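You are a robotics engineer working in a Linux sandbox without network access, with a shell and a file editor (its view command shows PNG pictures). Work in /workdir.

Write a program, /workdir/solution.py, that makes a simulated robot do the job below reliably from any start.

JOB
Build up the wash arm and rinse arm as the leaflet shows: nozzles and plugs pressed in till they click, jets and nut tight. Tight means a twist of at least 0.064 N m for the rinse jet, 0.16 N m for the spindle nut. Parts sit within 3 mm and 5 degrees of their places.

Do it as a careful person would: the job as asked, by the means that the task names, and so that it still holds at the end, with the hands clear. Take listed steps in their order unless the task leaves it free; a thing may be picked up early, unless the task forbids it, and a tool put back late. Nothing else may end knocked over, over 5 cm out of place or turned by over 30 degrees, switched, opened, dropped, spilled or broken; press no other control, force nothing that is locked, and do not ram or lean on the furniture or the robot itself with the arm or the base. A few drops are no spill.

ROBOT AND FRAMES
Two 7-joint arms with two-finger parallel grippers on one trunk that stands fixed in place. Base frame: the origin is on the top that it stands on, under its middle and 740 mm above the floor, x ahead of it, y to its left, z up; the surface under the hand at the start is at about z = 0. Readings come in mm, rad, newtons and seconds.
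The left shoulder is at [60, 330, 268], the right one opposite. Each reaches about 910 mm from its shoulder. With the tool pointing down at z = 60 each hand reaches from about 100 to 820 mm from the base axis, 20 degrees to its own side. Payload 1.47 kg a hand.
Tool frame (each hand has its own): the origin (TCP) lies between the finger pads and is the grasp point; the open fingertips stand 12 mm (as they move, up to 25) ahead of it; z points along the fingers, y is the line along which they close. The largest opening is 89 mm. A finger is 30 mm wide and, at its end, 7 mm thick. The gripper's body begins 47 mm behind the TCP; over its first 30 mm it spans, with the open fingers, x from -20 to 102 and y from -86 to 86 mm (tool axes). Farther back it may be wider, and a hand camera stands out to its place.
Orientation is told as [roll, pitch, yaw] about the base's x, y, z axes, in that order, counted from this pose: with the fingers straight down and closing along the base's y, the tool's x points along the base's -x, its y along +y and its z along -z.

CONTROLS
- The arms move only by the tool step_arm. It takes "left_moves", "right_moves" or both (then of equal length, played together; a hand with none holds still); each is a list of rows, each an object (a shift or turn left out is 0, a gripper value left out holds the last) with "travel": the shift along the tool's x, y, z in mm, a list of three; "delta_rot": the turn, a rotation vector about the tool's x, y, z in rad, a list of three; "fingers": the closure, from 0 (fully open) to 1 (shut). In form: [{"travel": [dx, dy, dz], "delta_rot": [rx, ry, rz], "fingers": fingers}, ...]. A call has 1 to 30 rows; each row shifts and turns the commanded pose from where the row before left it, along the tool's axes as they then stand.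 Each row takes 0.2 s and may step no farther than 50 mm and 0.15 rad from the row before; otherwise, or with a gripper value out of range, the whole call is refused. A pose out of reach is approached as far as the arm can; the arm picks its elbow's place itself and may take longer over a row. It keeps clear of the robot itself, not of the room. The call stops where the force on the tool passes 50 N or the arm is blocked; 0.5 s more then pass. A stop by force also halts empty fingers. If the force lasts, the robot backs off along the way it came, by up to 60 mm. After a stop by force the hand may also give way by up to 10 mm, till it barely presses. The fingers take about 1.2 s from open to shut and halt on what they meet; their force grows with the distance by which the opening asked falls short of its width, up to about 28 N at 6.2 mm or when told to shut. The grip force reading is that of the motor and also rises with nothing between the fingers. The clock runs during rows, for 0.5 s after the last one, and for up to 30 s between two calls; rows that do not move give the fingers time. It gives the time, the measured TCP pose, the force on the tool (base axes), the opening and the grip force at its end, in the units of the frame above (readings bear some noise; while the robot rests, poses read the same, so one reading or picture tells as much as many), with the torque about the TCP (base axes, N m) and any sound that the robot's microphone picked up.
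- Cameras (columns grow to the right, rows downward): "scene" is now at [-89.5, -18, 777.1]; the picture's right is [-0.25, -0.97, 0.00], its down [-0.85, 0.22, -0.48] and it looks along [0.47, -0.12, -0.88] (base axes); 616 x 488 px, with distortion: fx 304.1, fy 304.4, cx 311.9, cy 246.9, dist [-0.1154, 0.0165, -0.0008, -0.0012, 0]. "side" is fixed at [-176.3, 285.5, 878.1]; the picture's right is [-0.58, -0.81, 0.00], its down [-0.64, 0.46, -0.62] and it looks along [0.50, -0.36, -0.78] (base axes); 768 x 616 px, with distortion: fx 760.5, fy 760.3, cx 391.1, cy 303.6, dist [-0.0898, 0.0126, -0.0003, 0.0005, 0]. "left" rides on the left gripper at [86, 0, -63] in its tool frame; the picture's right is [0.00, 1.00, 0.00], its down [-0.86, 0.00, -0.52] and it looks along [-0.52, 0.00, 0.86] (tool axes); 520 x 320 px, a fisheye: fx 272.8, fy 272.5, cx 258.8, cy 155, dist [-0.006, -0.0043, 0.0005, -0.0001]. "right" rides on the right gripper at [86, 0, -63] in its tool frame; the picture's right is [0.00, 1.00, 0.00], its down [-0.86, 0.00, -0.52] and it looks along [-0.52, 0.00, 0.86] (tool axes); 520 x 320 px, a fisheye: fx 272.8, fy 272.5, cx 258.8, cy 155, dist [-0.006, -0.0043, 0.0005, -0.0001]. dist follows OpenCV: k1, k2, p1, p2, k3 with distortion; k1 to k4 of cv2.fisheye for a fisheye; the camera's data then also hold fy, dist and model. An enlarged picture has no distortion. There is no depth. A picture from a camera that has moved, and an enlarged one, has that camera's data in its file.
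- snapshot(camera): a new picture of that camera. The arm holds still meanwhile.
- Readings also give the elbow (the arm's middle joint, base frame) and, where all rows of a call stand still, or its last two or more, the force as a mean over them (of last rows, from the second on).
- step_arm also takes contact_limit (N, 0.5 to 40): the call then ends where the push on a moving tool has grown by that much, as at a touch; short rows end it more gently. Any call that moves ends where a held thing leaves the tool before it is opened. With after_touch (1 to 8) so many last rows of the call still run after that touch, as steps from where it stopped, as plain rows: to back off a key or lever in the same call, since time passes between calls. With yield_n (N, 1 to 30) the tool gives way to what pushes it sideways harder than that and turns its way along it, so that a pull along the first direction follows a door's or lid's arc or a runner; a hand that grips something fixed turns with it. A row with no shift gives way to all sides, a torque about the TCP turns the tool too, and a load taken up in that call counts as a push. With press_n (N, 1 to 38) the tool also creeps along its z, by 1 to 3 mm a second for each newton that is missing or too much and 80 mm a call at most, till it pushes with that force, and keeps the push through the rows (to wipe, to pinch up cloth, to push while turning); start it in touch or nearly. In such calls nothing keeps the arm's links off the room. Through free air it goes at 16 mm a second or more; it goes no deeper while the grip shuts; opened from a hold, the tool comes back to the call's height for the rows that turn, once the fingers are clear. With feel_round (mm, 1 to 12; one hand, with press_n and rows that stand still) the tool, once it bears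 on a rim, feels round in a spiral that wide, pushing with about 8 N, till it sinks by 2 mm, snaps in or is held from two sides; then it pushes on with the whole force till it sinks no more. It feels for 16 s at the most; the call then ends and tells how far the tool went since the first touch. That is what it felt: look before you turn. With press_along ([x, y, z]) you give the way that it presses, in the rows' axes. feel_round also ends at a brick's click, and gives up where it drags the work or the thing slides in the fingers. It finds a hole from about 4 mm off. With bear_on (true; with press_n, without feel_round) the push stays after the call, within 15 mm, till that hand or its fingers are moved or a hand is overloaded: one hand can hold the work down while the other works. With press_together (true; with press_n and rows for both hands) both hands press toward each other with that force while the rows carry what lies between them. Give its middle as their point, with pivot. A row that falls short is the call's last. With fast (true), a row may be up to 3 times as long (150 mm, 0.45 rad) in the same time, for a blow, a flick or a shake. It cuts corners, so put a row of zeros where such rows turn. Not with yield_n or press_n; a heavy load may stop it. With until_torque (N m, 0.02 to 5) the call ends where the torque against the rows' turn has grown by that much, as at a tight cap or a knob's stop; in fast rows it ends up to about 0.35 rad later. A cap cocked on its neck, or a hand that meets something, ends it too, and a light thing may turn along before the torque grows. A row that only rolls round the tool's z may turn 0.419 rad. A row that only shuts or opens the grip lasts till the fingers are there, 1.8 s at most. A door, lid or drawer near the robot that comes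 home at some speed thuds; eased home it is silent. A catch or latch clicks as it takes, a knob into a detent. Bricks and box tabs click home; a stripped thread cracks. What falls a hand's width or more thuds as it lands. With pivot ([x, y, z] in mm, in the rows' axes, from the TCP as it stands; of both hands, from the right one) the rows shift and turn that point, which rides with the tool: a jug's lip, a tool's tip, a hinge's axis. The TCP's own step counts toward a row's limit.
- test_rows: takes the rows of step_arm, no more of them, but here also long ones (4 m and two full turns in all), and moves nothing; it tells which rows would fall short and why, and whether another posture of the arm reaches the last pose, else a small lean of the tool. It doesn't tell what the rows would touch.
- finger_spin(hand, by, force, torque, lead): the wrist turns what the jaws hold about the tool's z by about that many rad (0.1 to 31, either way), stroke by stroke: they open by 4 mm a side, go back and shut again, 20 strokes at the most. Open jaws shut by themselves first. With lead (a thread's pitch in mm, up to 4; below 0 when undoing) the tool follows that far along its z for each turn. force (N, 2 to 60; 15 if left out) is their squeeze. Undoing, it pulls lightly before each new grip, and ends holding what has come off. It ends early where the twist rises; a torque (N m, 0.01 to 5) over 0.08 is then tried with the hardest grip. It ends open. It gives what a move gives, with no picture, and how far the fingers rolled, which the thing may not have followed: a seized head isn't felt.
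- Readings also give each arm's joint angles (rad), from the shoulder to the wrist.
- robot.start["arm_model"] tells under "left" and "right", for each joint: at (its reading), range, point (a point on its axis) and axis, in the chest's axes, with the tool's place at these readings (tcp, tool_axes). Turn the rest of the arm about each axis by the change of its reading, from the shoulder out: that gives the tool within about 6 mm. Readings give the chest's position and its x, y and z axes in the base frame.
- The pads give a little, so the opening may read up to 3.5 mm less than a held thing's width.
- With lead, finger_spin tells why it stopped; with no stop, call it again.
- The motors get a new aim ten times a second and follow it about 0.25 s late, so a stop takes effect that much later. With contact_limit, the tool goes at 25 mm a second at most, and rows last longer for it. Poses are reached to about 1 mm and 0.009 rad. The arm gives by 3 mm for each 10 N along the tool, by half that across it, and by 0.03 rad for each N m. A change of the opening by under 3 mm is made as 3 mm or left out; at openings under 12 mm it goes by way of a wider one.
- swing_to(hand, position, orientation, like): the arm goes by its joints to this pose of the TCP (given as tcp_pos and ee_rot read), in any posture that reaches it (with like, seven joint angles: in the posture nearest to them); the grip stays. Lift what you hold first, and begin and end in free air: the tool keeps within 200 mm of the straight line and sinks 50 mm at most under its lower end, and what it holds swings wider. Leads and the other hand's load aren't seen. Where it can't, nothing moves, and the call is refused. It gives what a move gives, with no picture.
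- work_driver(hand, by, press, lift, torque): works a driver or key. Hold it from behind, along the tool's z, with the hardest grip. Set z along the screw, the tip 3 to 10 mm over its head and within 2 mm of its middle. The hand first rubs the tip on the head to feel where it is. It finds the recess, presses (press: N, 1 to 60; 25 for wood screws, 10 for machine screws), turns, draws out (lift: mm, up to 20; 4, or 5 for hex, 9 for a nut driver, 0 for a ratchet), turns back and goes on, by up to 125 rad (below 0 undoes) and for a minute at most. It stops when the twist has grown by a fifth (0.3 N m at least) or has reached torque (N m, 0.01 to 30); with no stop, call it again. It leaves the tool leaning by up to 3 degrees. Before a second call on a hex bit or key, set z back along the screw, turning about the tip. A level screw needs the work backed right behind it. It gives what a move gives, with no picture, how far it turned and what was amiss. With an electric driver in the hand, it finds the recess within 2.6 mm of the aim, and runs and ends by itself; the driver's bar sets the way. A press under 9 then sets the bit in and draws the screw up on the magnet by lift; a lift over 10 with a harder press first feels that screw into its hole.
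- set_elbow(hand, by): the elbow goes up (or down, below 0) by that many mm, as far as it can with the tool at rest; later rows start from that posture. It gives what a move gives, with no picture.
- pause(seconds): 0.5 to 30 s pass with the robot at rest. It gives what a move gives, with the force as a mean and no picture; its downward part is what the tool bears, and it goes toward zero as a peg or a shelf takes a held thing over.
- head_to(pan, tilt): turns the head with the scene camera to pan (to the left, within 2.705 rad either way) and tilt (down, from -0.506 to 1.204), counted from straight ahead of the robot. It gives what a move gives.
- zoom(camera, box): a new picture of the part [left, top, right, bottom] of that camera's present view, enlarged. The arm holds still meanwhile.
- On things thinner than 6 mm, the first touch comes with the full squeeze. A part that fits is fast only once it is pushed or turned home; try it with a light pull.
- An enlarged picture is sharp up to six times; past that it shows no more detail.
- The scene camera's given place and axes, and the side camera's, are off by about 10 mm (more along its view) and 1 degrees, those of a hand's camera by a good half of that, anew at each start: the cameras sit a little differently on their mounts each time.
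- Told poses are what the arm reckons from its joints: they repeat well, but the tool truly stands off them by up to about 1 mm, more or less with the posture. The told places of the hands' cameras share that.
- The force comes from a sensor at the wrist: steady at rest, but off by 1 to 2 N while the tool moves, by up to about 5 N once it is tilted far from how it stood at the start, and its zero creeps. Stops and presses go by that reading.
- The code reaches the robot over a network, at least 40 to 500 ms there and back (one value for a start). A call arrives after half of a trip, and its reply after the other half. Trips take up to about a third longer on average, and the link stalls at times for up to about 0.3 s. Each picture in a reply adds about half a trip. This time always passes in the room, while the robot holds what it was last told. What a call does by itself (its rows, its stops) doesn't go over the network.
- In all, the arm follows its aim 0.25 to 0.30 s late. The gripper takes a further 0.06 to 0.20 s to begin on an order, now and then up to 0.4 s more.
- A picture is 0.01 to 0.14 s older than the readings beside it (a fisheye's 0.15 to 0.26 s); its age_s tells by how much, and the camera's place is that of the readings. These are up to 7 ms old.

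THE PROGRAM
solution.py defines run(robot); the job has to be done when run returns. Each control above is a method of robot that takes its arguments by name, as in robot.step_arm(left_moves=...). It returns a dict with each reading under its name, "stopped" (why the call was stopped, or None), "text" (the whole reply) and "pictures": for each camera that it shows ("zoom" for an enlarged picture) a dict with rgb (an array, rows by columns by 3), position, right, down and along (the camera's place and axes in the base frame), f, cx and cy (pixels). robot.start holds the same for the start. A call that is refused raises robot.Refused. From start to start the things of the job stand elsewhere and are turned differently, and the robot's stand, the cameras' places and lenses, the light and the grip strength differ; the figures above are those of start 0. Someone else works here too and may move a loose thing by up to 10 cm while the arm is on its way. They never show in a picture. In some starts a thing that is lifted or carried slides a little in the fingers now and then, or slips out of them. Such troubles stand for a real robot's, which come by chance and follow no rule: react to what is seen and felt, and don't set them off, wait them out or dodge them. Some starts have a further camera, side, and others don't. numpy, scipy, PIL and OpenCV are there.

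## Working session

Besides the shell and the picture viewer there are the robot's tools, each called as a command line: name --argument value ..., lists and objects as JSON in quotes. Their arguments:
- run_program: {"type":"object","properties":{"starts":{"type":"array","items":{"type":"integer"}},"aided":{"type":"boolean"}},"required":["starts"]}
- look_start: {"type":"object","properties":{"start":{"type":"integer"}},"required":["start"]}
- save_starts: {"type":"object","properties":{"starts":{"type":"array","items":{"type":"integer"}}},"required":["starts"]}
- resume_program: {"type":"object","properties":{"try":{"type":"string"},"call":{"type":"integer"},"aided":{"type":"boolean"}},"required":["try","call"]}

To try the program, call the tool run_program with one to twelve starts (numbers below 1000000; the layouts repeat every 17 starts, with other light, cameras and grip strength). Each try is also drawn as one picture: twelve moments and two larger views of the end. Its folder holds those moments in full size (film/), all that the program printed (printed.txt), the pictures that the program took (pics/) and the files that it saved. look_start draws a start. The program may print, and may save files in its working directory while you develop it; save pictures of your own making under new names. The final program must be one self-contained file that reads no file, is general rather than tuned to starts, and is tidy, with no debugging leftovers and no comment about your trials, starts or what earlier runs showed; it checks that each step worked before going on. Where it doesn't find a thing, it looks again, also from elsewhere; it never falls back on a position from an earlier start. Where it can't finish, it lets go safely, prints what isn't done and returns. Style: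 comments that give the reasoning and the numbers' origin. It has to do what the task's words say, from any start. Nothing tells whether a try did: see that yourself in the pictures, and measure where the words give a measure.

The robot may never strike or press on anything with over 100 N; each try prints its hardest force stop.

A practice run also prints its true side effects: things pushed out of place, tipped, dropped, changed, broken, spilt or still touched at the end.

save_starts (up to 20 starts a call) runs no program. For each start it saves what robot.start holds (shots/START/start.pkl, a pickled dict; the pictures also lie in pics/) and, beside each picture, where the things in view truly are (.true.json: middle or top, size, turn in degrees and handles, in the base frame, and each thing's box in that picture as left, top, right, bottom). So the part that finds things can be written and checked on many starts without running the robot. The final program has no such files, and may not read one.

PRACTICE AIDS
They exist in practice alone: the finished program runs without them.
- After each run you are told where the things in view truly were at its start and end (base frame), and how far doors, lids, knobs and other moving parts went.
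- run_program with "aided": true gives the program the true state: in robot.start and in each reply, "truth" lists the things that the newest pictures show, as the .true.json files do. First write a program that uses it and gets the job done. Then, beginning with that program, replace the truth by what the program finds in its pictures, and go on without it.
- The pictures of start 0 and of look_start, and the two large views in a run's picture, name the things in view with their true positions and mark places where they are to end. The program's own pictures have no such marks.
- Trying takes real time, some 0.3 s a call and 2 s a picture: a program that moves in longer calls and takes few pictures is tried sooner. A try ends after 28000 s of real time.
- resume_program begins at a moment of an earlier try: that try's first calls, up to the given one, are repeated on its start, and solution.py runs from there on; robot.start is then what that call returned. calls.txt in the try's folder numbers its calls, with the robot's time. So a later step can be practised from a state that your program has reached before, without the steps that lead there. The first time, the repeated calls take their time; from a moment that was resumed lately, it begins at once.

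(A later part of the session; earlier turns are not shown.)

```bash
cd /workdir; cat src/35_parts.py src/30_bench.py; cat /tmp/f.py /tmp/e.py
```

```text
# ---------------------------------------------------------------- the parts

def ramp(value, low, high):
    return np.clip((value - low) / (high - low), 0, 1)


def ratio(rgb, a, b):
    """The log ratio of two channels: it hardly changes between light and shade. The 8 calms the grain in the dark."""
    return np.log((rgb[..., a] + 8) / (rgb[..., b] + 8))


# How like a colour each pixel is, from 0 to 1, in pictures balanced so that the racks' white is 200.
def bluish(rgb):        # the mat
    return ramp(ratio(rgb, 2, 0), 0.25, 0.6)


def not_bluish(rgb):
    return 1 - bluish(rgb)


def blue(rgb):          # blue over green is 0.4 for the mat and 0.7 for a nozzle
    return ramp(ratio(rgb, 2, 1), 0.47, 0.62)


def red(rgb):           # red over green is 0.2 to 0.4 for yellow and brass, 0.7 for orange and 1.3 for red; less in glare
    return ramp(ratio(rgb, 0, 1), 0.25, 0.55) * ramp(ratio(rgb, 1, 2), 0.6, 0.35)


def orange(rgb):
    return ramp(ratio(rgb, 0, 1), 0.3, 0.55) * ramp(ratio(rgb, 1, 2), 0.15, 0.4)


def golden(rgb):        # brass turns olive where it mirrors the mat
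    return ramp(np.abs(ratio(rgb, 0, 1) - 0.1), 0.52, 0.4) * ramp(ratio(rgb, 1, 2), 0.1, 0.45) * ramp(ratio(rgb, 0, 2), -0.1, 0.2)


def green(rgb):
    return ramp(ratio(rgb, 1, 0), 0.25, 0.55) * ramp(ratio(rgb, 1, 2), 0.0, 0.2)


def black(rgb):
    return ramp(rgb.max(-1), 85, 45) * ramp(np.abs(ratio(rgb, 2, 0)), 0.55, 0.3)


def white(rgb):
    return ramp(rgb.min(-1), 110, 150)


def lathe(profile, at=(0, 0, 0), count=36):
    """Points on a body of revolution, from pairs of radius and height."""
    angles = np.linspace(0, 2 * np.pi, count, endpoint=False)
    return np.concatenate([np.c_[r * np.cos(angles), r * np.sin(angles), np.full(count, h)] for r, h in profile]) + at


def slab(quarter, *heights):
    """Points on a prism, from a quarter of its outline."""
    return np.array([[i * x, j * y, h] for x, y in quarter for i in (1, -1) for j in (1, -1) for h in heights], float)


def end_face(body, side):
    return body[side * body[:, 2] > (side * body[:, 2]).max() - 0.1]


class Feature:
    """Edges to look for: the outline of convex bodies, less what lies behind `front`. `signal` tells the colour
    inside it. With `facing` it shows only from one end of the part (+1 or -1), or only from the side (0)."""

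    def __init__(self, bodies, signal=None, spacing=1.0, facing=None, front=()):
        self.bodies, self.signal, self.spacing, self.facing, self.front = list(bodies), signal, spacing, facing, list(front)


# Where the fingers can take a part: the middle along its x and z, half the length along z, and the width.
Band = namedtuple("Band", "x z half width")


class Kind:
    """One kind of part. Its frame has z up along its axis when it is fitted, and the origin in the middle of the
    band that the fingers take it by. Heights are given from its lower end. `bodies` are convex, the main one first."""

    def __init__(self, name, count, colour, band, width, bodies, bore=0.0):
        self.name, self.count, self.colour, self.width, self.bore = name, count, colour, width, bore
        self.middle, self.band = np.mean(band), (band[1] - band[0]) / 2
        self.bodies = [(body if isinstance(body, np.ndarray) else lathe(body)) - UP * self.middle for body in bodies]
        self.points = np.concatenate(self.bodies)
        self.top, self.radius = self.points[:, 2].max(), norm(self.points).max()
        self.solids = [cylinder(norm(b[:, :2]).max(), b[:, 2].min(), b[:, 2].max()) for b in self.bodies]
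        self.core = self.solids     # what the hand that grips it has to stay out of
        self.balls = np.array([[0, 0, 0, self.radius]])
        # How far along z the middle of its outline lies.
        self.bulk = np.average([s.pose.p[2] for s in self.solids], weights=[s.half[0] * s.half[2] for s in self.solids])
        self.bands = [Band(0, 0, self.band, width)]
        self.features = [Feature(self.bodies, colour)]
        for side in (1, -1):
            ends = [(side * body[:, 2]).max() for body in self.bodies]
            beyond = [body for body, end in zip(self.bodies, ends) if end > ends[0]]
            self.features += [Feature([end_face(self.bodies[0], side)], facing=side, front=beyond)]
            self.features += [Feature([end_face(body, side)], facing=side) for body in beyond]
            if bore:
                self.features += [Feature([lathe([(bore / 2, side * (max(ends) - 0.8))])], facing=side)]


class Bar(Kind):
    """A spray arm: a bar along x with blind holes, and a hub. Its polished sides mirror what is round them, so its
    `features` are only the edges of its top faces. `edges` are all that it has, for when it may lie in any way."""

    def __init__(self, name, quarter, thickness, hub, bore, holes):
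        super().__init__(name, 1, None, (0, hub[1]), hub[0], [slab(quarter, 0, thickness), [(hub[0] / 2, 0), (hub[0] / 2, hub[1])]], bore)
        self.face, self.half_widths = thickness - self.middle, np.array(quarter, float)
        rims = [lathe([(size / 2, self.face)], [side * x, 0, 0]) for x, size in holes for side in (1, -1)]
        self.solids[0] = Solid(self.bodies[0].min(0), self.bodies[0].max(0))
        waist = [1, quarter[1][1] / quarter[0][1], 1]      # the bar tapers
        self.core = [Solid(self.bodies[0].min(0) * waist, self.bodies[0].max(0) * waist), self.solids[1]]
        self.balls = np.array([[x, 0, 0, hub[0] / 2] for x in np.linspace(-0.92, 0.92, 15) * quarter[-1][0]])
        self.edges = [Feature(self.bodies, spacing=4, facing=0)]
        for side in (-1, 1):
            face, disc = (end_face(body, side) for body in self.bodies)
            self.features = [Feature([face], None, 4, side, self.bodies[1:]),
                             *[Feature(rims, None, 1.5, side)] * (side > 0),
                             Feature([disc], None, 2, side, [face] * (side < 0)),        # flush underneath
                             Feature([lathe([(bore / 2, side * (self.top - 0.8))])], None, 1.5, side)]
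            self.edges += self.features + [Feature(self.bodies, None, 4, side, [face, disc])]

    def band_at(self, reach, half=None):
        """The bar's sides at some distance from the hub, or only their top `2 * half` mm."""
        half = half or self.solids[0].half[2]
        return Band(reach, self.face - half, half, round(2 * float(np.interp(abs(reach) - FINGER_HALF, *self.half_widths.T)), 1))


def washer(name, colour, outer, bore, height):
    return Kind(name, 1, colour, (0, height), outer, [[(outer / 2, 0), (outer / 2, height)]], bore)


# All sizes in mm, measured in enlarged pictures of calibrated cameras and by gripping.
SEAL = washer("seal ring", green, 54, 35, 8)
THRUST = washer("thrust washer", white, 46, 13, 8)
SPACER = washer("spacer sleeve", golden, 28, 13, 16)
TOP_WASHER = washer("top washer", orange, 32, 13, 8)
BUSH = Kind("bearing bush", 1, black, (22, 31), 38, [[(19, 22.3), (19, 30.7)], [(9, 0), (10, 1), (10, 22.3)]], 13)
NOZZLE = Kind("wash nozzle", 6, blue, (10, 21.5), 20.8, [[(10.4, 10), (10.4, 21.5), (6, 26)], [(3.6, 0), (5.1, 1.5), (5.1, 10)]])
PLUG = Kind("end plug", 2, red, (10.5, 25), 25, [[(12.1, 10.5), (12.1, 24.6), (10.7, 26)], [(5.5, 0), (7, 1.5), (7, 10.5)]])
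JET = Kind("rinse jet", 4, golden, (8.5, 19.5), 21,
           [[(10.4, 8.5), (10.4, 19), (9, 20.5)], [(3, 0), (4, 2.5), (4, 8.5)], [(4.8, 20.5), (4, 25)]])
NUT = Kind("spindle nut", 1, black, (12.5, 25), 35.7, [[(17.8, 12.5), (17.8, 25)], [(11.5, 0), (11.5, 12.5)]])
for stemmed in (BUSH, NOZZLE, PLUG, JET, NUT):      # the second body is the stem
    stemmed.bands.append(Band(0, stemmed.solids[1].pose.p[2], stemmed.solids[1].half[2] - 1, 2 * stemmed.solids[1].half[0]))
LOBES = [(12.1, 7), (17.4, 1.9)]        # the nut's knob is a star: three bars with pointed ends and a chamfered top
STAR = [np.r_[slab(LOBES, -6, 5.6), slab(0.95 * np.array(LOBES), 6.4)] @ about_z(k * np.pi / 3) for k in range(3)]
NUT.features = [Feature(STAR, black)] + [Feature([end_face(b, side) for b in STAR], facing=side) for side in (1, -1)]
WASH_ARM = Bar("wash arm", [(0, 24), (185, 17.6), (192, 15), (197.5, 9), (199.5, 0)], 20, (58, 26), 21,
               [(60, 11), (100, 11), (140, 11), (180, 14.6)])
RINSE_ARM = Bar("rinse arm", [(0, 11.2), (145.5, 9.6), (150.5, 8), (153.5, 4.5), (154.5, 0)], 15, (42, 18), 13,
                [(70, 9), (135, 9)])
ARMS = (WASH_ARM, RINSE_ARM)
# The rinse arm weighs 1.6 N and can be carried by its bar. The wash arm weighs 3.7 N, and tips in such a grip.
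RINSE_ARM.bands += [RINSE_ARM.band_at(side * reach) for reach in (40, 70, 100, 135) for side in (1, -1)]
SMALL_KINDS = (SEAL, THRUST, SPACER, TOP_WASHER, BUSH, NOZZLE, PLUG, JET, NUT)

# The manifold's origin is on the table under its axis, so its heights are those of the base frame.
MANIFOLD = Kind("manifold", 1, None, (0, 0), 140, [
    [(69.4, 8), (69.4, 19.3)], [(34.4, 28.8), (30, 39)], [(16.5, 39), (16.5, 46), (15, 47.5)], [(6, 48), (6, 132.4)],
    [(4, 132.4), (4, 145.5), (3.2, 146.4)]])
MANIFOLD.solids += [cylinder(62.5, 19, 25), cylinder(48, 19, 29)]       # the bolts' heads, and the foot's slope
MANIFOLD.features = [Feature([lathe([(69.4, 19.3)], count=90)], spacing=3, front=MANIFOLD.bodies[1:]),
                     Feature([lathe([(5.4, 24.1)], 57 * toward(np.pi / 4 + k * np.pi / 2)) for k in range(4)], spacing=2,
                             front=MANIFOLD.bodies[1:]),
                     Feature([lathe([(30, 39.2)], count=60)], spacing=2, front=MANIFOLD.bodies[2:]),
                     Feature(MANIFOLD.bodies[3:], spacing=1.5)]


class Part:
    """A part where it was last seen or put. `close` tells that a hand's camera has measured it there."""

    def __init__(self, kind, pose, share=1.0, close=False):
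        self.kind, self.pose, self.share, self.close = kind, pose, share, close
        self.carried = []       # the parts that are fitted to it

    def move(self, pose):
        for part in self.carried:
            part.move(pose * self.pose.inverse() * part.pose)
        self.pose = pose

    def blend(self, pose):
        """Goes halfway to a new finding, where that is no surer than the earlier ones."""
        self.move(Pose((self.pose.p + pose.p) / 2, turn(turn_of(pose.R @ self.pose.R.T) / 2) @ self.pose.R))

    def heights(self):
        z = self.pose(self.kind.points)[:, 2]
        return z.min(), z.max()

    def bounds(self):
        """Solids that surely hold the part. From the head alone, it isn't sure which way a turned part lies."""
        if self.close or self.kind in ARMS or len(self.kind.bodies) == 1:
            return [solid.grown(1 if self.close else 4) for solid in self.solids()]
        low, high = self.heights()
        return [cylinder(self.kind.radius + 3, low - 4, high + 5, Pose(level(self.pose.p)))]

    def bodies(self):
        return [self.pose(body) for body in self.kind.bodies]

    def features(self):
        return self.kind.edges if self.kind in ARMS and self.tilt() > 25 else self.kind.features

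    def solids(self):
        return [solid.moved(self.pose) for solid in self.kind.solids]

    def skin(self, spacing):
        return np.concatenate([solid.skin(spacing) for solid in self.solids()])

    def tilt(self):
        return np.degrees(angle_between(self.pose.z, UP))

    def roll(self):
        """How far an arm is turned about its length: 0 when it is the right way up."""
        return np.arctan2(self.pose.y[2], self.pose.z[2])

    def __repr__(self):  #DEV
        return f"{self.kind.name.split()[-1] if self.kind in (NOZZLE, PLUG, JET, NUT, BUSH) else self.kind.name.split()[0]}{np.round(self.pose.p, 1)} t{self.tilt():.0f} a{np.degrees(heading(self.pose.z if self.tilt() > 30 and self.tilt() < 150 else self.pose.x)):.0f} s{self.share:.2f}{'' if self.close else '?'}"  #DEV

# ---------------------------------------------------------------- the bench

MAT_TOP, RACK_TOP, SOCKET_FLOOR = 8.0, 20.0, 10.0       # a part in a rack's hole sits with its lower end at the last
CLUTTER_TOP = 44.0      # no loose part stands higher than this

# What is fixed, in the frame of the mat (origin on the table under its middle), measured in calibrated pictures.
MAT = Solid([-170, -340, 0], [170, 340, MAT_TOP])
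RACKS = {"left": Solid([-80, 176, MAT_TOP], [70, 320, RACK_TOP]), "right": Solid([-80, -322, MAT_TOP], [15, -230, RACK_TOP])}
RESTS = [Solid([x - 31, y - 5, MAT_TOP], [x + 31, y + 5, 16]) for x, y in ((-130, 20), (-130, -180), (122, 218), (122, -18))]
TABLE = Solid([-900, -1500, -100], [900, 900, 0])
WALLS = [Solid([-1500, 601.5, -100], [900, 900, 2000]), Solid([420, -1500, -100], [900, 900, 2000])]     # left and ahead
NEXT_PLACE = Solid([-400, -1500, 0], [300, -630, 400])
LEAFLET = Solid([0, -225, -5], [200, 225, 315], Pose([188, 0, 0], about_y(0.52)))       # its stand may be shifted along y
# The head's mast between the arms, in the base frame: the plate that sticks out ahead, the foot, the pole and the head.
MAST = [Solid([-160, -28, 106], [81, 28, 124]), cylinder(52, 0, 106), Solid([-220, -50, 0], [25, 50, 760]),
        Solid([-260, -110, 700], [-20, 110, 950])]
exec(open('/workdir/dev/off.py').read())
def say(*a): pass
import os
which=sys.argv[1]; run,ck=('033_start57',None)
tr=open(f'/workdir/runs/{run}/trace.txt').read(); import re
ck=re.search(r'\[(\d+)\] ===== '+which+' arm',tr)[1]
kind={'wash':WASH_ARM,'rinse':RINSE_ARM}[which]; rng=np.random.default_rng(1)
for n in range(int(sys.argv[3])):
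    job=load(run,ck); S=job.scene; S.loose=[p for p in S.loose if p.kind is not kind]
    for h in HANDS: job.rig.state[h+'_joint angles']=job.rig.parking(h)
    while 1:
        R=about_z(rng.uniform(0,7))@turn([np.radians(float(sys.argv[2])),0,0]); p=S.manifold.pose.p+rng.uniform(-1,1,3)*[180,300,0]
        part=Part(kind,rest_on(kind,R,p,0),close=True); sk=part.skin(6)
        low=[s for s in S.obstacles(wall_gap=0) if s.top()<=36 and s.distance(sk*[1,1,0]+[0,0,s.pose.p[2]]).min()<0]
        part.pose=part.pose+max([s.top() for s in low]+[0])*UP
        if apart(part.skin(6),S.obstacles(wall_gap=0),-1): break
    S.loose.append(part); t0=time.time(); P=job.planner
    if P.pinned(part,()): continue
    F=P.flips(part); solids,tall=S.obstacles(part),S.tall(part); R=[g for g in F if all(g.has_room(p,solids,tall) for p in [g.tool(),*g.track()])]
    ok={h:[g for g in P.reachable(h,iter(R))] for h in HANDS}
    print(part,'holds',sorted({(g.way.middle[0].round(),g.way.pitch) for g in F}),'flips',len(F),'room',len(R),{h:len(v) for h,v in ok.items()},f'{time.time()-t0:.0f}s',flush=True)
    if len(sys.argv)>4:
      for h in HANDS:
        out=[]
        for g in R[:12]:
            sp=job.rig.space(h,hand_balls(g.opening),alone=True); poses=[sp.above(g.approach()),*g.course()]
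            q=postures(h,poses[2]); q=q[(np.abs(q[:, 0]) < 2.6) & (np.abs(q[:, 2]) < 2.4) & (q[:, 3] > 0.55)]; best=(0,'-')
            if len(q): q=q[np.argsort(sp.costs(q,job.rig.joints(h)))[:60:6]]
            for q0 in q:
                for k,p in enumerate(poses[3:]):
                    path=follow(h,q0,p)
                    if path is None: why='J%d'%(np.argmin(np.minimum(q0-JOINT_LOW,JOINT_HIGH-q0))+1); break
                    if sp.clearance(path,True).min()<-5: why='C'; break
                    q0=path[-1]
                else: why='ok'
                best=max(best,(k,why))
            out.append('%d%s'%best)
        print('    ',h,out)
exec(open('/workdir/dev/off.py').read())
def say(*a): pass
import os
which=sys.argv[1]; run,ck=('033_start57',None)
tr=open(f'/workdir/runs/{run}/trace.txt').read(); import re
ck=re.search(r'\[(\d+)\] ===== '+which+' arm',tr)[1]
kind={'wash':WASH_ARM,'rinse':RINSE_ARM}[which]; rng=np.random.default_rng(1)
for n in range(int(sys.argv[3])):
    job=load(run,ck); S=job.scene; S.loose=[p for p in S.loose if p.kind is not kind]
    for h in HANDS: job.rig.state[h+'_joint angles']=job.rig.parking(h)
    while 1:
        R=about_z(rng.uniform(0,7))@turn([np.radians(float(sys.argv[2])),0,0]); p=S.manifold.pose.p+rng.uniform(-1,1,3)*[180,300,0]
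        part=Part(kind,rest_on(kind,R,p,0),close=True); sk=part.skin(6)
        low=[s for s in S.obstacles(wall_gap=0) if s.top()<=36 and s.distance(sk*[1,1,0]+[0,0,s.pose.p[2]]).min()<0]
        part.pose=part.pose+max([s.top() for s in low]+[0])*UP
        if apart(part.skin(6),S.obstacles(wall_gap=0),-1): break
    S.loose.append(part); t0=time.time(); g=job.planner.to_open(part)
    print(part,'roll',round(np.degrees(part.roll())),'pinned',job.planner.pinned(part,()),'->',g and (g.hand,len(g.legs),g.opening,g.way.pitch,g.way.middle[0].round(),round(g.cost,1),g.track()[-1].p),f'{time.time()-t0:.0f}s',flush=True)
```

```bash
cd /workdir; cat src/10_geometry.py | sed -n 1,202p; cat dev/sub.py; cat dev/off.py | head -60
```

```text
from collections import namedtuple
from contextlib import suppress
from functools import lru_cache
from itertools import islice, product, takewhile

import cv2
import numpy as np
from scipy import fft, ndimage
from scipy.optimize import least_squares
from scipy.spatial.transform import Rotation

HANDS = ("left", "right")
OTHER = {"left": "right", "right": "left"}
UP = np.array([0.0, 0.0, 1.0])
TOOL_DOWN = np.diag([-1.0, 1.0, -1.0])


class Trouble(Exception):
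    """A step didn't work out; it may be tried again after a fresh look."""


class NoWay(Trouble):
    """No posture or path was found; nothing has moved."""


class Dropped(Trouble):
    """A part has left the fingers."""


# A picture that makes no sense may show up as an error in the numerics; that too calls for a fresh look.
SETBACKS = (Trouble, ValueError, IndexError, cv2.error)


# ---------------------------------------------------------------- geometry

def norm(v):
    return np.linalg.norm(v, axis=-1)


def unit(v):
    v = np.asarray(v, float)
    return v / np.maximum(norm(v), 1e-12)[..., None]


def level(v):
    return np.asarray(v) * [1.0, 1.0, 0.0]


def wrap(angle, period=2 * np.pi):
    return (angle + period / 2) % period - period / 2


def heading(v):
    return np.arctan2(v[1], v[0])


def toward(angle):
    return np.array([np.cos(angle), np.sin(angle), 0.0])


def angle_between(a, b):
    return np.arccos(np.clip(unit(a) @ unit(b), -1, 1))


def turn(vector):
    return cv2.Rodrigues(np.array(vector, float))[0]


def turn_of(matrix):
    return Rotation.from_matrix(matrix).as_rotvec()


def shortest_turn(a, b):
    """The least rotation that takes direction a to direction b."""
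    axis = np.cross(unit(a), unit(b))
    if norm(axis) < 1e-9:
        axis = np.cross(a, np.eye(3)[np.argmin(np.abs(a))])
    return turn(unit(axis) * angle_between(a, b))


def about_z(a):
    c, s = np.cos(a), np.sin(a)
    m = np.zeros(np.shape(a) + (3, 3))
    m[..., 0, 0], m[..., 0, 1], m[..., 1, 0], m[..., 1, 1], m[..., 2, 2] = c, -s, s, c, 1
    return m


def about_y(a):
    c, s = np.cos(a), np.sin(a)
    m = np.zeros(np.shape(a) + (3, 3))
    m[..., 0, 0], m[..., 0, 2], m[..., 2, 0], m[..., 2, 2], m[..., 1, 1] = c, s, -s, c, 1
    return m


def aim(yaw, pitch=0.0, roll=0.0):
    """Tool axes, from degrees. At 0 the fingers point down and the camera looks forward;
    a pitch above 0 swings the fingers forward and the camera down, one below 0 lifts the camera."""
    yaw, pitch, roll = np.radians([yaw, pitch, roll])
    return about_z(yaw) @ about_y(-pitch) @ turn([roll, 0, 0]) @ TOOL_DOWN


class Pose:
    """A place p and axes R (as columns). Calling it takes points from its frame to the outer one."""

    def __init__(self, p, R=None):
        self.p = np.array(p, float)
        self.R = np.eye(3) if R is None else np.array(R, float)

    def __call__(self, points):
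        return np.asarray(points, float) @ self.R.T + self.p

    def __mul__(self, other):
        return Pose(self(other.p), self.R @ other.R)

    def __add__(self, shift):
        return Pose(self.p + shift, self.R)

    def local(self, points):
        return (np.asarray(points, float) - self.p) @ self.R

    def inverse(self):
        return Pose(-self.R.T @ self.p, self.R.T)

    def turned(self, rotation, pivot):
        return Pose(pivot + rotation @ (self.p - pivot), rotation @ self.R)

    x = property(lambda self: self.R[:, 0])
    y = property(lambda self: self.R[:, 1])
    z = property(lambda self: self.R[:, 2])


class Solid:
    """A box, or a cylinder along z, between the corners low and high in the frame of a pose."""

    def __init__(self, low, high, pose=None, cylinder=False):
        low, high = np.array(low, float), np.array(high, float)
        self.pose = (pose or Pose([0, 0, 0])) * Pose((low + high) / 2)
        self.half, self.cylinder = np.abs(high - low) / 2, cylinder

    def moved(self, pose):
        return Solid(-self.half, self.half, pose * self.pose, self.cylinder)

    def grown(self, margin):
        return Solid(-self.half - margin, self.half + margin, self.pose, self.cylinder)

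    def extent(self):
        """Half its size along each of the base's axes."""
        return np.abs(self.pose.R) @ self.half

    def top(self):
        return self.pose.p[2] + self.extent()[2]

    def distance(self, points):
        """Signed distance of points from the surface."""
        c = np.abs(self.pose.local(points))
        if self.cylinder:
            d = [np.hypot(c[..., 0], c[..., 1]) - self.half[0], c[..., 2] - self.half[2]]
        else:
            d = [c[..., i] - self.half[i] for i in range(3)]
        return np.sqrt(sum(np.maximum(e, 0) ** 2 for e in d)) + np.minimum(np.maximum.reduce(d), 0)

    def outward(self, point):
        """The direction from the surface to a point."""
        return unit(self.distance(point + np.eye(3)) - self.distance(point - np.eye(3)))

    def skin(self, spacing):
        """Points all over the surface."""
        grid = np.stack(np.meshgrid(*[np.linspace(-1, 1, 2 + int(2 * h / spacing)) for h in self.half]), -1).reshape(-1, 3)
        grid = grid[np.abs(grid).max(1) > 0.999]
        if self.cylinder:
            grid[:, :2] = unit(grid[:, :2]) * np.abs(grid[:, :2]).max(1, keepdims=True)
        return self.pose(grid * self.half)


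BALL = unit(Solid([-1, -1, -1], [1, 1, 1]).skin(0.9))      # points all over a ball of radius 1


def cylinder(radius, low, high, pose=None):
    return Solid([-radius, -radius, low], [radius, radius, high], pose, True)


def nearest(solids, point):
    return min(solids, key=lambda solid: solid.distance(point))


def gap(points, solids):
    """The distances of points from the nearest of the solids."""
    return np.min([solid.distance(points) for solid in solids], 0)


def apart(points, solids, least):
    """Whether all points are at least so far from all solids."""
    points = points.reshape(-1, 3)
    low, high = points.min(0) - least, points.max(0) + least
    for solid in solids:
        reach = solid.extent()
        if (solid.pose.p - reach < high).all() and (solid.pose.p + reach > low).all():
            near = points[points[:, 2] < solid.pose.p[2] + reach[2] + least]
            if solid.distance(near).min() < least:
                return False
    return True

def sub(f,a,b,n=1):
    f='/workdir/src/'+f if not f.startswith('/') else f
    import glob; f=glob.glob(f+'*')[0] if not f.endswith('.py') else f
    s=open(f).read(); assert s.count(a)>=1,(f,a[:60]); assert n==0 or s.count(a)==1,('many',f,a[:60]); open(f,'w').write(s.replace(a,b))
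# offline helpers: exec(open('/workdir/dev/off.py').read())
import glob,pickle,sys,time,json
sys.path.insert(0,'/workdir/dev')
from mos import mosaic
exec(''.join(open(f).read() for f in sorted(glob.glob('/workdir/src/*.py'))))
np.set_printoptions(precision=2,suppress=True,linewidth=170)
class Log:
    def __init__(s,run):
        s.dir=glob.glob(f'/workdir/runs/{run}')[0]; s.L=pickle.load(open(s.dir+'/log.pkl','rb'))
        s.files=sorted(glob.glob(s.dir+'/pics/*_zoom.png'),key=lambda f:int(f.split('/')[-1].split('_')[0]))[-len(s.L):]
        s.bench=Pose(*s.L[-1]['bench'])
    def __getitem__(s,i):
        e=s.L[i]; raw=cv2.imread(s.files[i])[...,::-1]
        p=Picture(cv2.GaussianBlur(raw.astype(np.float32),(0,0),0.9)/e['white'].astype(np.float32),Pose(*e['pose']),e['f'],e['centre'])
        p.hidden=cv2.imdecode(e['hidden'],0); p.meta=e; p.index=i; return p
    def pano(s,k=1):
        i=[j for j,e in enumerate(s.L) if e['name']=='scene'][1+6*k:7+6*k]
        return overhead([s[j] for j in i],s.bench.p+[-280,-630,0],s.bench.p+[260,620,0],1.4)
def bgr(p,gain=1.0): return (p.rgb[...,::-1]*gain).clip(0,255).astype(np.uint8).copy()
def truth(start): return json.load(open(f'/workdir/shots/{start%17}/pics/000_scene.true.json'))['things']
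class Stub: pass
def draw(p,parts,gain=1.3,im=None,text=True):
    im=bgr(p,gain) if im is None else im
    for a in parts:
        for f in getattr(a.kind,"edges",a.kind.features):
            e=unit(p.pose.p-a.pose.p)@a.pose.z
            if f.facing not in (None,np.sign(e)*(abs(e)>0.2)): continue
            X,n=outline(p,f,a.pose,3)
            for u,v in p.project(X).round().astype(int):
                if 0<=u<im.shape[1] and 0<=v<im.shape[0]: im[v,u]=(255,0,255)
        u,v=p.project(a.pose.p).astype(int)
        if text: cv2.putText(im,f'{a.kind.name.split()[-1][:3]} {a.tilt():.0f} {a.share:.2f}',(u-25,v-int(min(a.kind.radius,25)*p.scale(a.pose.p))-2),0,0.4,(0,255,255),1)
    return im
def scene_of(L):
    e=Eyes.__new__(Eyes); e.rig=Stub(); e.set_bench(L.bench); e.find_leaflet(L.pano(1)); S=Scene(None,e); S.fixtures=[x.moved(L.bench) for x in (*RACKS.values(), *RESTS, MAT, TABLE)]; return S
exec(open('/workdir/dev/ck.py').read())
def load(run,name):
    return unpack(open(glob.glob(f'/workdir/runs/{run}/ck_{name}.pkl')[0],'rb').read(),None)
def why(job,part,ways):
    P=job.planner; G=list(P.grasps(part,ways)); print('geometric',len(G),[(g.way.pitch,round(g.way.tilt),round(np.degrees(angle_between(g.tool().z,-UP)))) for g in G][:14])
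    for h in HANDS:
        for g in G[:6]:
            sp=job.rig.space(h,hand_balls(g.opening),alone=True); q=postures(h,g.tool()); n0=len(q)
            q=q[(np.abs(q[:, 0]) < 2.6) & (np.abs(q[:, 2]) < 2.4) & (q[:, 3] > 0.55)]
            c=sp.clearance(q,True) if len(q) else [-99]; hov=sp.above(g.approach())
            print(h,n0,len(q),'best clear %.0f'%np.max(c),q[np.argmax(c)] if len(q) else '', 'hover',hov.p-g.tool().p,'entry',sp.entry([hov,g.approach(),g.tool()],job.rig.joints(h))[1])
```

```bash
cd /workdir; cat src/65_scene.py; cat dev/drops.py dev/r_washdrop.py dev/resume.sh dev/ck.py
```

```text
# ---------------------------------------------------------------- what is where

class Scene:
    """Keeps track of the manifold, of what is built on it and of the loose parts."""

    def __init__(self, rig, eyes):
        self.rig, self.eyes = rig, eyes
        self.fixtures, self.manifold, self.built, self.loose = [], None, [], []

    def floor(self, points):
        """The height of what a part at these places would rest on."""
        return np.max([(np.abs(solid.pose.local(points)) < solid.half)[..., :2].all(-1) * solid.top() for solid in self.fixtures], 0)

    def floors(self, point):
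        """The levels that a part seen about here may rest on."""
        levels = {float(self.floor(point + 7 * toward(a))) for a in np.arange(4) * np.pi / 2}
        return sorted(levels | ({SOCKET_FLOOR} if RACK_TOP in levels else set()))

    def standing(self):
        return ([self.manifold] if self.manifold else []) + self.built

    def bars(self):
        return [part for part in self.built if part.kind in ARMS]

    def wall_by(self, part):
        """The wall or other fixed thing that a part lies close to, if any."""
        wall = nearest(self.rig.room, part.pose.p)
        return wall if wall.distance(part.pose.p) < 45 else None

    def obstacles(self, *without, wall_gap=5.0):
        return (self.fixtures + [solid.grown(wall_gap) for solid in self.rig.room]
                + [solid for part in self.loose if part not in without for solid in part.bounds()]
                + [solid.grown(1) for part in self.standing() if part not in without for solid in part.solids()])

    def tall(self, *without):
        """The solids that may hang over a loose part or hide it."""
        return [solid for part in self.standing() + [p for p in self.loose if p.kind in ARMS] if part not in without
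                for solid in part.solids()]

    def hands_for(self, place):
        """Both hands, the nearer first."""
        return HANDS if place[1] > 0 else HANDS[::-1]

    def home(self, kind, manifold=None):
        """The axes of a fitted part. Seen from above, the leaflet has the arms crossed and midway between the
        manifold's four bolts; the wash arm is put across the bench, where each hand reaches one end."""
        yaw = heading(self.eyes.bench.x)
        return about_z(yaw + wrap(heading((manifold or self.manifold.pose).x) - yaw, np.pi / 2) + np.pi / 2 * (kind is WASH_ARM))

    def missing(self, kind):
        return kind.count - sum(part.kind is kind for part in self.loose + self.built)

    def off_limits(self, picture):
        """Hides the leaflet, whose drawings show the same parts, and the next work place."""
        picture.hidden = picture.cover([corners(solid) for solid in self.eyes.off_limits], 0)

    def find_manifold(self, picture):
        fits = [fit([(picture, picture.hidden)], MANIFOLD.features, start, upright(8, 0.3), (6, 4, 2.5, 1.5))
                for starts in search_outline(self.unhidden(picture, []), MANIFOLD) for start in starts]
        return Part(MANIFOLD, *max(fits, key=lambda entry: entry[1])[:2])

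    def find_arm(self, picture, flat, kind):
        fits = [Part(kind, None, 0.0)]
        for starts in search_outline(flat, kind):
            fits.append(fit_any_way([(picture, picture.hidden)], kind, starts, self.floor))
            if fits[-1].share > 0.8:
                break
        return max(fits, key=lambda part: part.share)

    def find_small(self, views, flat, expected=()):
        """The small parts that the views show. They are sought at the patches of colour in an overhead picture, and where expected."""
        kinds = [kind for kind in SMALL_KINDS if sum(part.kind is kind for part in self.built) < kind.count]
        sights = [(kind, uv) for kind in kinds for uv in blobs(flat, kind)]
        for part in expected:
            uv = flat.project(part.pose.p)
            if not any(kind is part.kind and norm(uv - other) < 4 * flat.scale(part.pose.p) for kind, other in sights):
                sights.append((part.kind, uv))
        found = [recognise(views, kind, (flat, uv), self.floors(flat.hit(uv, 22))) for kind, uv in sights]
        kept = []
        for part in sorted(found, key=lambda p: -p.share):
            if (part.share > 0.5 and max(coloured(*view, part) for view in views) > 0.3
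                    and all(norm(level(part.pose.p - p.pose.p)) > 0.3 * (part.kind.width + p.kind.width) for p in kept)):
                kept.append(part)
        return kept

    def unhidden(self, picture, parts):
        """Marks what some parts cover in a picture from the head, and gives a coarser copy of it."""
        picture.hidden = picture.cover([body for part in parts for body in part.bodies()], 1)
        return overhead([picture], *self.eyes.bounds(), 0.55)

    def follow_built(self, picture):
        """Sees whether the manifold has been moved, and whether the arms on it have swung round."""
        pose, share = self.refit([picture], self.manifold, upright(2, 0.01), (4, 2.5, 1.5)) if self.manifold else (None, 0)
        if share > 0.5:
            self.manifold.blend(pose)
        else:
            found = self.find_manifold(picture)
            self.manifold = self.manifold or found
            if found.share > 0.35:
                self.manifold.move(Pose(found.pose.p, self.home(MANIFOLD, found.pose)))
                self.manifold.close = False
        for bar in self.bars()[::-1]:
            views = self.masks([picture], [other for other in self.bars() if other.pose.p[2] > bar.pose.p[2]])
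            pose, share, _ = max((fit(views, bar.kind.features[:1], bar.pose.turned(about_z(a), bar.pose.p), stiffness(2, 0.04), (5, 3, 1.5))
                                  for a in np.radians(range(-90, 90, 3))), key=lambda entry: entry[1])
            swing = heading(pose.x) - heading(bar.pose.x)
            print('  swing', bar, np.degrees(wrap(swing)), share)  #DEV
            if share > 0.5 and abs(wrap(swing)) > 0.01:
                bar.move(bar.pose.turned(about_z(swing), bar.pose.p))

    def read(self, picture):
        """The loose parts in the head's picture. One arm may pass for a piece of the other, so the plainer one comes first."""
        kinds, arms = [kind for kind in ARMS if not any(bar.kind is kind for bar in self.bars())], []
        while kinds:
            flat = self.unhidden(picture, self.standing() + arms)
            found = max((self.find_arm(picture, flat, kind) for kind in kinds), key=lambda part: part.share)
            kinds.remove(found.kind)
            arms += [found] * (found.share > 0.5)
        self.unhidden(picture, self.standing() + arms)
        return arms + self.find_small([(picture, picture.hidden)], overhead([picture], *self.eyes.bounds(), 0.7))

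    def survey(self):
        """Looks the whole bench over with the head."""
        for hand in HANDS:
            self.rig.park(hand)
        picture = self.eyes.panorama()
        if not self.manifold:
            self.eyes.find_leaflet(picture)
        self.off_limits(picture)
        self.follow_built(picture)
        known, self.loose = self.loose, []
        for part in self.read(picture):
            same = [old for old in known if old.kind is part.kind and norm(old.pose.p - part.pose.p) < (15 if part.kind in ARMS else 7)]
            self.loose.append(same[0] if same and same[0].close and part.kind not in ARMS else part)
            known = [old for old in known if old not in same]
        for old in known:       # it may only be hidden from the head, so a hand will look there
            if self.missing(old.kind) > 0:
                self.loose.append(Part(old.kind, old.pose, 0.0))
        self.update_work()
        print('survey', self.manifold, self.loose)  #DEV
        if not self.manifold.close:
            self.manifold.close = True
            with suppress(NoWay):
                pictures = self.views(self.manifold.pose.p + 25 * UP, 115, 260, self.manifold)
                pose, share = self.refit(pictures, self.manifold, upright(3, 0.03), (4, 2.5, 1.5, 1, 0.8))
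                if share > 0.5:
                    self.manifold.blend(pose)
                    self.update_work()

    def search(self, kind):
        """Looks for a kind of part: with the head, then closely at the parts of the same colour, and then place by place
        with the hands' cameras, which see behind the built arms and the mast. It pauses whenever it may have found one."""
        def look_alikes():
            for part in [part for part in self.loose if part.kind.colour is kind.colour and not part.close]:
                with suppress(NoWay):
                    self.measure(part)
                    yield True

        self.survey()
        yield True
        yield from look_alikes()
        for place in self.eyes.bench([[x, y, 15] for y in (100, -100, 300, -300, 500, -500) for x in (100, -70, -240)]
                                     + [[290, y, 15] for y in (330, -330, 500, -500)]):
            with suppress(NoWay):
                pictures = self.views(place, 140, 270, count=1)
                found = ([self.find_arm(pictures[0], overhead(pictures, place - 160, place + 160, 0.55), kind)] if kind in ARMS
                         else self.read_close(pictures, place, 120))
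                found = [part for part in found if part.share > 0.5 and all(norm(level(part.pose.p - p.pose.p)) > 14 for p in self.loose)]
                print('sweep', place, found)  #DEV
                self.loose += found
                if any(part.kind.colour is kind.colour for part in found):
                    yield True
                    yield from look_alikes()

    def update_work(self):
        self.rig.work = [solid for part in self.standing() for solid in part.solids()]

    def masks(self, pictures, parts, above=-np.inf):
        """Pairs each picture with the mask of some parts; of their bodies, only those that reach above a level count."""
        bodies = [body for part in parts for body in part.bodies() if body[:, 2].max() > above]
        return [(picture, picture.cover(bodies, 3)) for picture in pictures]

    def views(self, target, radius, distance, subject=None, count=2):
        """A steep and a slanting picture of a place, by the nearer hand that has a view of it."""
        solids = self.tall(*[subject, *subject.carried] if subject else []) if count > 1 else []
        for hand in self.hands_for(target):
            self.rig.park(OTHER[hand])
            self.rig.fingers(hand, max(self.rig.opening(hand), 40))
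            try:
                pictures = []
                for slant in ((0, 28), (36, 48))[:count]:
                    pictures.append(self.eyes.view(hand, target, radius, distance, slant, solids, *pictures))
                return pictures
            except NoWay:
                continue
        raise NoWay("neither hand has a view of this place")

    def read_close(self, pictures, place, radius):
        """The small parts round a place in a hand's pictures."""
        large = self.standing() + [part for part in self.loose if part.kind in ARMS]
        for picture in pictures:
            self.off_limits(picture)
        views = self.masks(pictures, large)
        flat = overhead(pictures[:1], place - radius - 25, place + radius + 25, 1.0)
        flat.hidden = flat.cover([body for part in large for body in part.bodies()], 0)
        expected = [part for part in self.loose if part.kind in SMALL_KINDS and norm(level(part.pose.p - place)) < radius - 5]
        found = [part for part in self.find_small(views, flat, expected) if norm(level(part.pose.p - place)) < radius]
        for i, part in enumerate(found):
            others = [other for other in found if other is not part]
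            if any(norm(other.pose.p - part.pose.p) < other.kind.radius + part.kind.radius + 12 for other in others):
                sight = flat, flat.project(part.pose.p)
                found[i] = recognise(self.masks(pictures, large + others), part.kind, sight, self.floors(part.pose.p))
        return found

    def inspect(self, place):
        """Measures the small parts round a place with a hand's camera, and forgets those that aren't there."""
        found = self.read_close(self.views(place, 55, 185), place, 45)
        self.loose = found + [part for part in self.loose if part.kind in ARMS or (
            norm(level(part.pose.p - place)) > 20 and all(norm(level(part.pose.p - new.pose.p)) > 14 for new in found))]
        print('inspect', place, found)  #DEV

    def refit(self, pictures, part, firmness, reaches=(3, 2, 1.2, 0.8), held=()):
        """The pose of a known part in new pictures, and the share of its outline that they show there."""
        in_socket = part in self.loose and part.heights()[0] < self.floor(part.pose.p) - 5
        others = [other for other in self.loose + (self.built if part in self.built else self.standing()) if other is not part]
        pose, share = fit_widely(self.masks(pictures, others + list(held), part.pose.p[2] + 1), part.features(), part.pose,
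                                 firmness, reaches, RACK_TOP if in_socket else -np.inf)
        print('  refit', part, 'by', pose.p - part.pose.p, np.degrees(turn_of(pose.R @ part.pose.R.T)), round(share, 2), 'pic', pictures[0].index)  #DEV
        return pose, share

    def measure(self, part):
        """Measures a loose part with a hand's camera, and forgets it if it isn't there."""
        if part.kind in SMALL_KINDS:
            return self.inspect(part.pose.p)
        pictures = self.views(part.pose.p, 115, 260, part)
        self.loose.remove(part)
        found = self.read_arm(pictures, part)
        print('measured', part, '->', found, 'roll', np.degrees(found.roll()).round(), 'pic', pictures[0].index)  #DEV
        self.loose += [found] * (found.share > 0.5)

    def read_arm(self, pictures, seen):
        """A loose arm in a hand's pictures. The head, which has seen it, can't well tell how far off it is."""
        views, sight = self.masks(pictures, self.loose + self.standing(), seen.pose.p[2] + 1), unit(self.eyes.head.p - seen.pose.p)
        part = fit_any_way(views, seen.kind, [seen.pose + d * sight for d in range(-30, 31, 10)], self.floor)
        part.pose, part.close = fit(views, part.features(), part.pose, stiffness(4, 0.04), (2.5, 1.5, 1, 0.8))[0], True
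        lean = wrap(part.roll(), np.pi / 2)
        if abs(lean) * part.kind.half_widths[0, 1] < 6:     # so little is hard to tell, and the pads right it as they shut
            part.pose = part.pose * Pose([0, 0, 0], turn([-lean, 0, 0]))
        return part
# stress harness: lets go of the seat's part at a random place on its way, N times, and lets the program recover
def truth_of(job, kind):
    d = job.rig.robot.snapshot(camera='scene'); CALLS[0] += 1
    return [(t['centre'], t['yaw'], t['tilt'], t['foot_top_z']) for t in d.get('truth', []) if t['name'] == kind.name]
def stress(job, seat, drops, seed):
    rig, rng, left, carry, drag = job.rig, np.random.default_rng(seed), [drops], Hands.carry, Hands.drag
    def dropping(self, grasp, goal, aside=0.0):
        if left[0] and grasp.part.kind is seat.kind and norm(level(goal.p - seat.pose().p)) < 10:
            left[0] -= 1; hand = grasp.hand
            hover, now, f = rig.space(hand).above(goal * grasp.hold) + aside, rig.pose(hand), min(1, rng.uniform(0.25, 1.2))
            mid = Pose(now.p + f * (hover.p - now.p) + rng.normal(size=3) * [12, 12, 0] * (f < 1), turn(f * turn_of(hover.R @ now.R.T)) @ now.R)
            mid.p[2] = hover.p[2] + 4
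            try: rig.go(hand, mid, step=25)
            except NoWay: rig.go(hand, hover, step=25)
            at = self.held(grasp).pose
            with suppress(Trouble): rig.fingers(hand, grasp.width + 6); rig.rest(hand, 5); rig.fingers(hand, 0)
            say('DROP', round(f, 2), at.p - level(job.scene.manifold.pose.p), round(np.degrees(heading(at.x))), '->', truth_of(job, seat.kind) if seat.kind.count == 1 else '')
            raise Dropped('let go for the test')
        return carry(self, grasp, goal, aside)
    def dragging(self, grasp):
        drag(self, grasp); say('DRAGGED', truth_of(job, grasp.part.kind) if grasp.part.kind.count == 1 else '')
    Hands.carry, Hands.drag = dropping, dragging
    ok, fails = False, 0
    while not ok and fails < 2:
        before = left[0]; ok = job.persist(job.mount, seat, attempts=3); fails = fails + 1 if left[0] == before else 0
    Hands.carry, Hands.drag = carry, drag
    say('STRESS', seat, 'ok' if ok else 'FAILED', 'drops', drops - left[0]); print('STRESS', seat, ok, drops - left[0])
    return ok
def run(robot):
    job = Job(robot); seed = int(robot.start['left_tcp_pos'][0] * 10 + robot.start['right_tcp_pos'][1] * 10) % 9973
    try:
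        job.persist(job.set_up)
        for seat in job.seats[:3]:
            say('=====', seat, 't', round(job.rig.state['time_s']), 'real', round(time.time() - T0), ckpt(job, CALLS[0]))
            if not (stress(job, seat, 6, seed) if seat.kind in ARMS else job.persist(job.mount, seat)): break
    except Exception as e: say(traceback.format_exc()); print('FAIL', repr(e)); ckpt(job, 'fail')
    say('END t', job.rig.state['time_s'], 'real', round(time.time() - T0), 'cpu', round(time.process_time()))
    save_log()
#!/bin/bash
# dev/resume.sh run ckpt bodyfile : builds solution.py that unpacks the checkpoint into `job` and runs the body
cd /workdir && { echo "import base64"; echo "CK = '$(base64 -w0 runs/$1/ck_$2.pkl)'"; echo "def run(robot):"; echo "    job = unpack(base64.b64decode(CK), robot); CALLS[0] = $2; rig, scene, hands = job.rig, job.scene, job.hands"; echo "    if not hasattr(rig, 'axes'): rig.axes = {h: rig.pose(h).R for h in HANDS}"; echo "    try:"; sed 's/^/        /' $3; echo "    except Exception as e:"; echo "        say(traceback.format_exc()); print('FAIL', repr(e)); ckpt(job, 'fail')"; echo "    save_log()"; } > /tmp/runfile.py && dev/build.sh /tmp/runfile.py

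import pickle, io
def _names(): return {id(v): k for k, v in globals().items() if isinstance(v, (type, Kind, Solid)) and not k.startswith('_') and k.isidentifier() and (isinstance(v, type) and v.__module__ == Pose.__module__ or k.isupper())}
def ckpt(job, name):
    names = _names()
    class P(pickle.Pickler):
        def persistent_id(s, o): return 'robot' if o is job.rig.robot else names.get(id(o))
    state = job.rig.state; job.rig.state = {k: v for k, v in state.items() if k not in ('pictures', 'truth', 'arm_model')}
    with open(f'ck_{name}.pkl', 'wb') as f: P(f).dump(job)
    job.rig.state = state
def unpack(data, robot):
    class U(pickle.Unpickler):
        def persistent_load(s, k): return robot if k == 'robot' else globals()[k]
    job = U(io.BytesIO(data)).load()
    if not hasattr(job.eyes, 'off_limits'): job.eyes.set_bench(job.eyes.bench)
    if not hasattr(job.rig, 'leeway'): job.rig.leeway = 0.0
    return job
```

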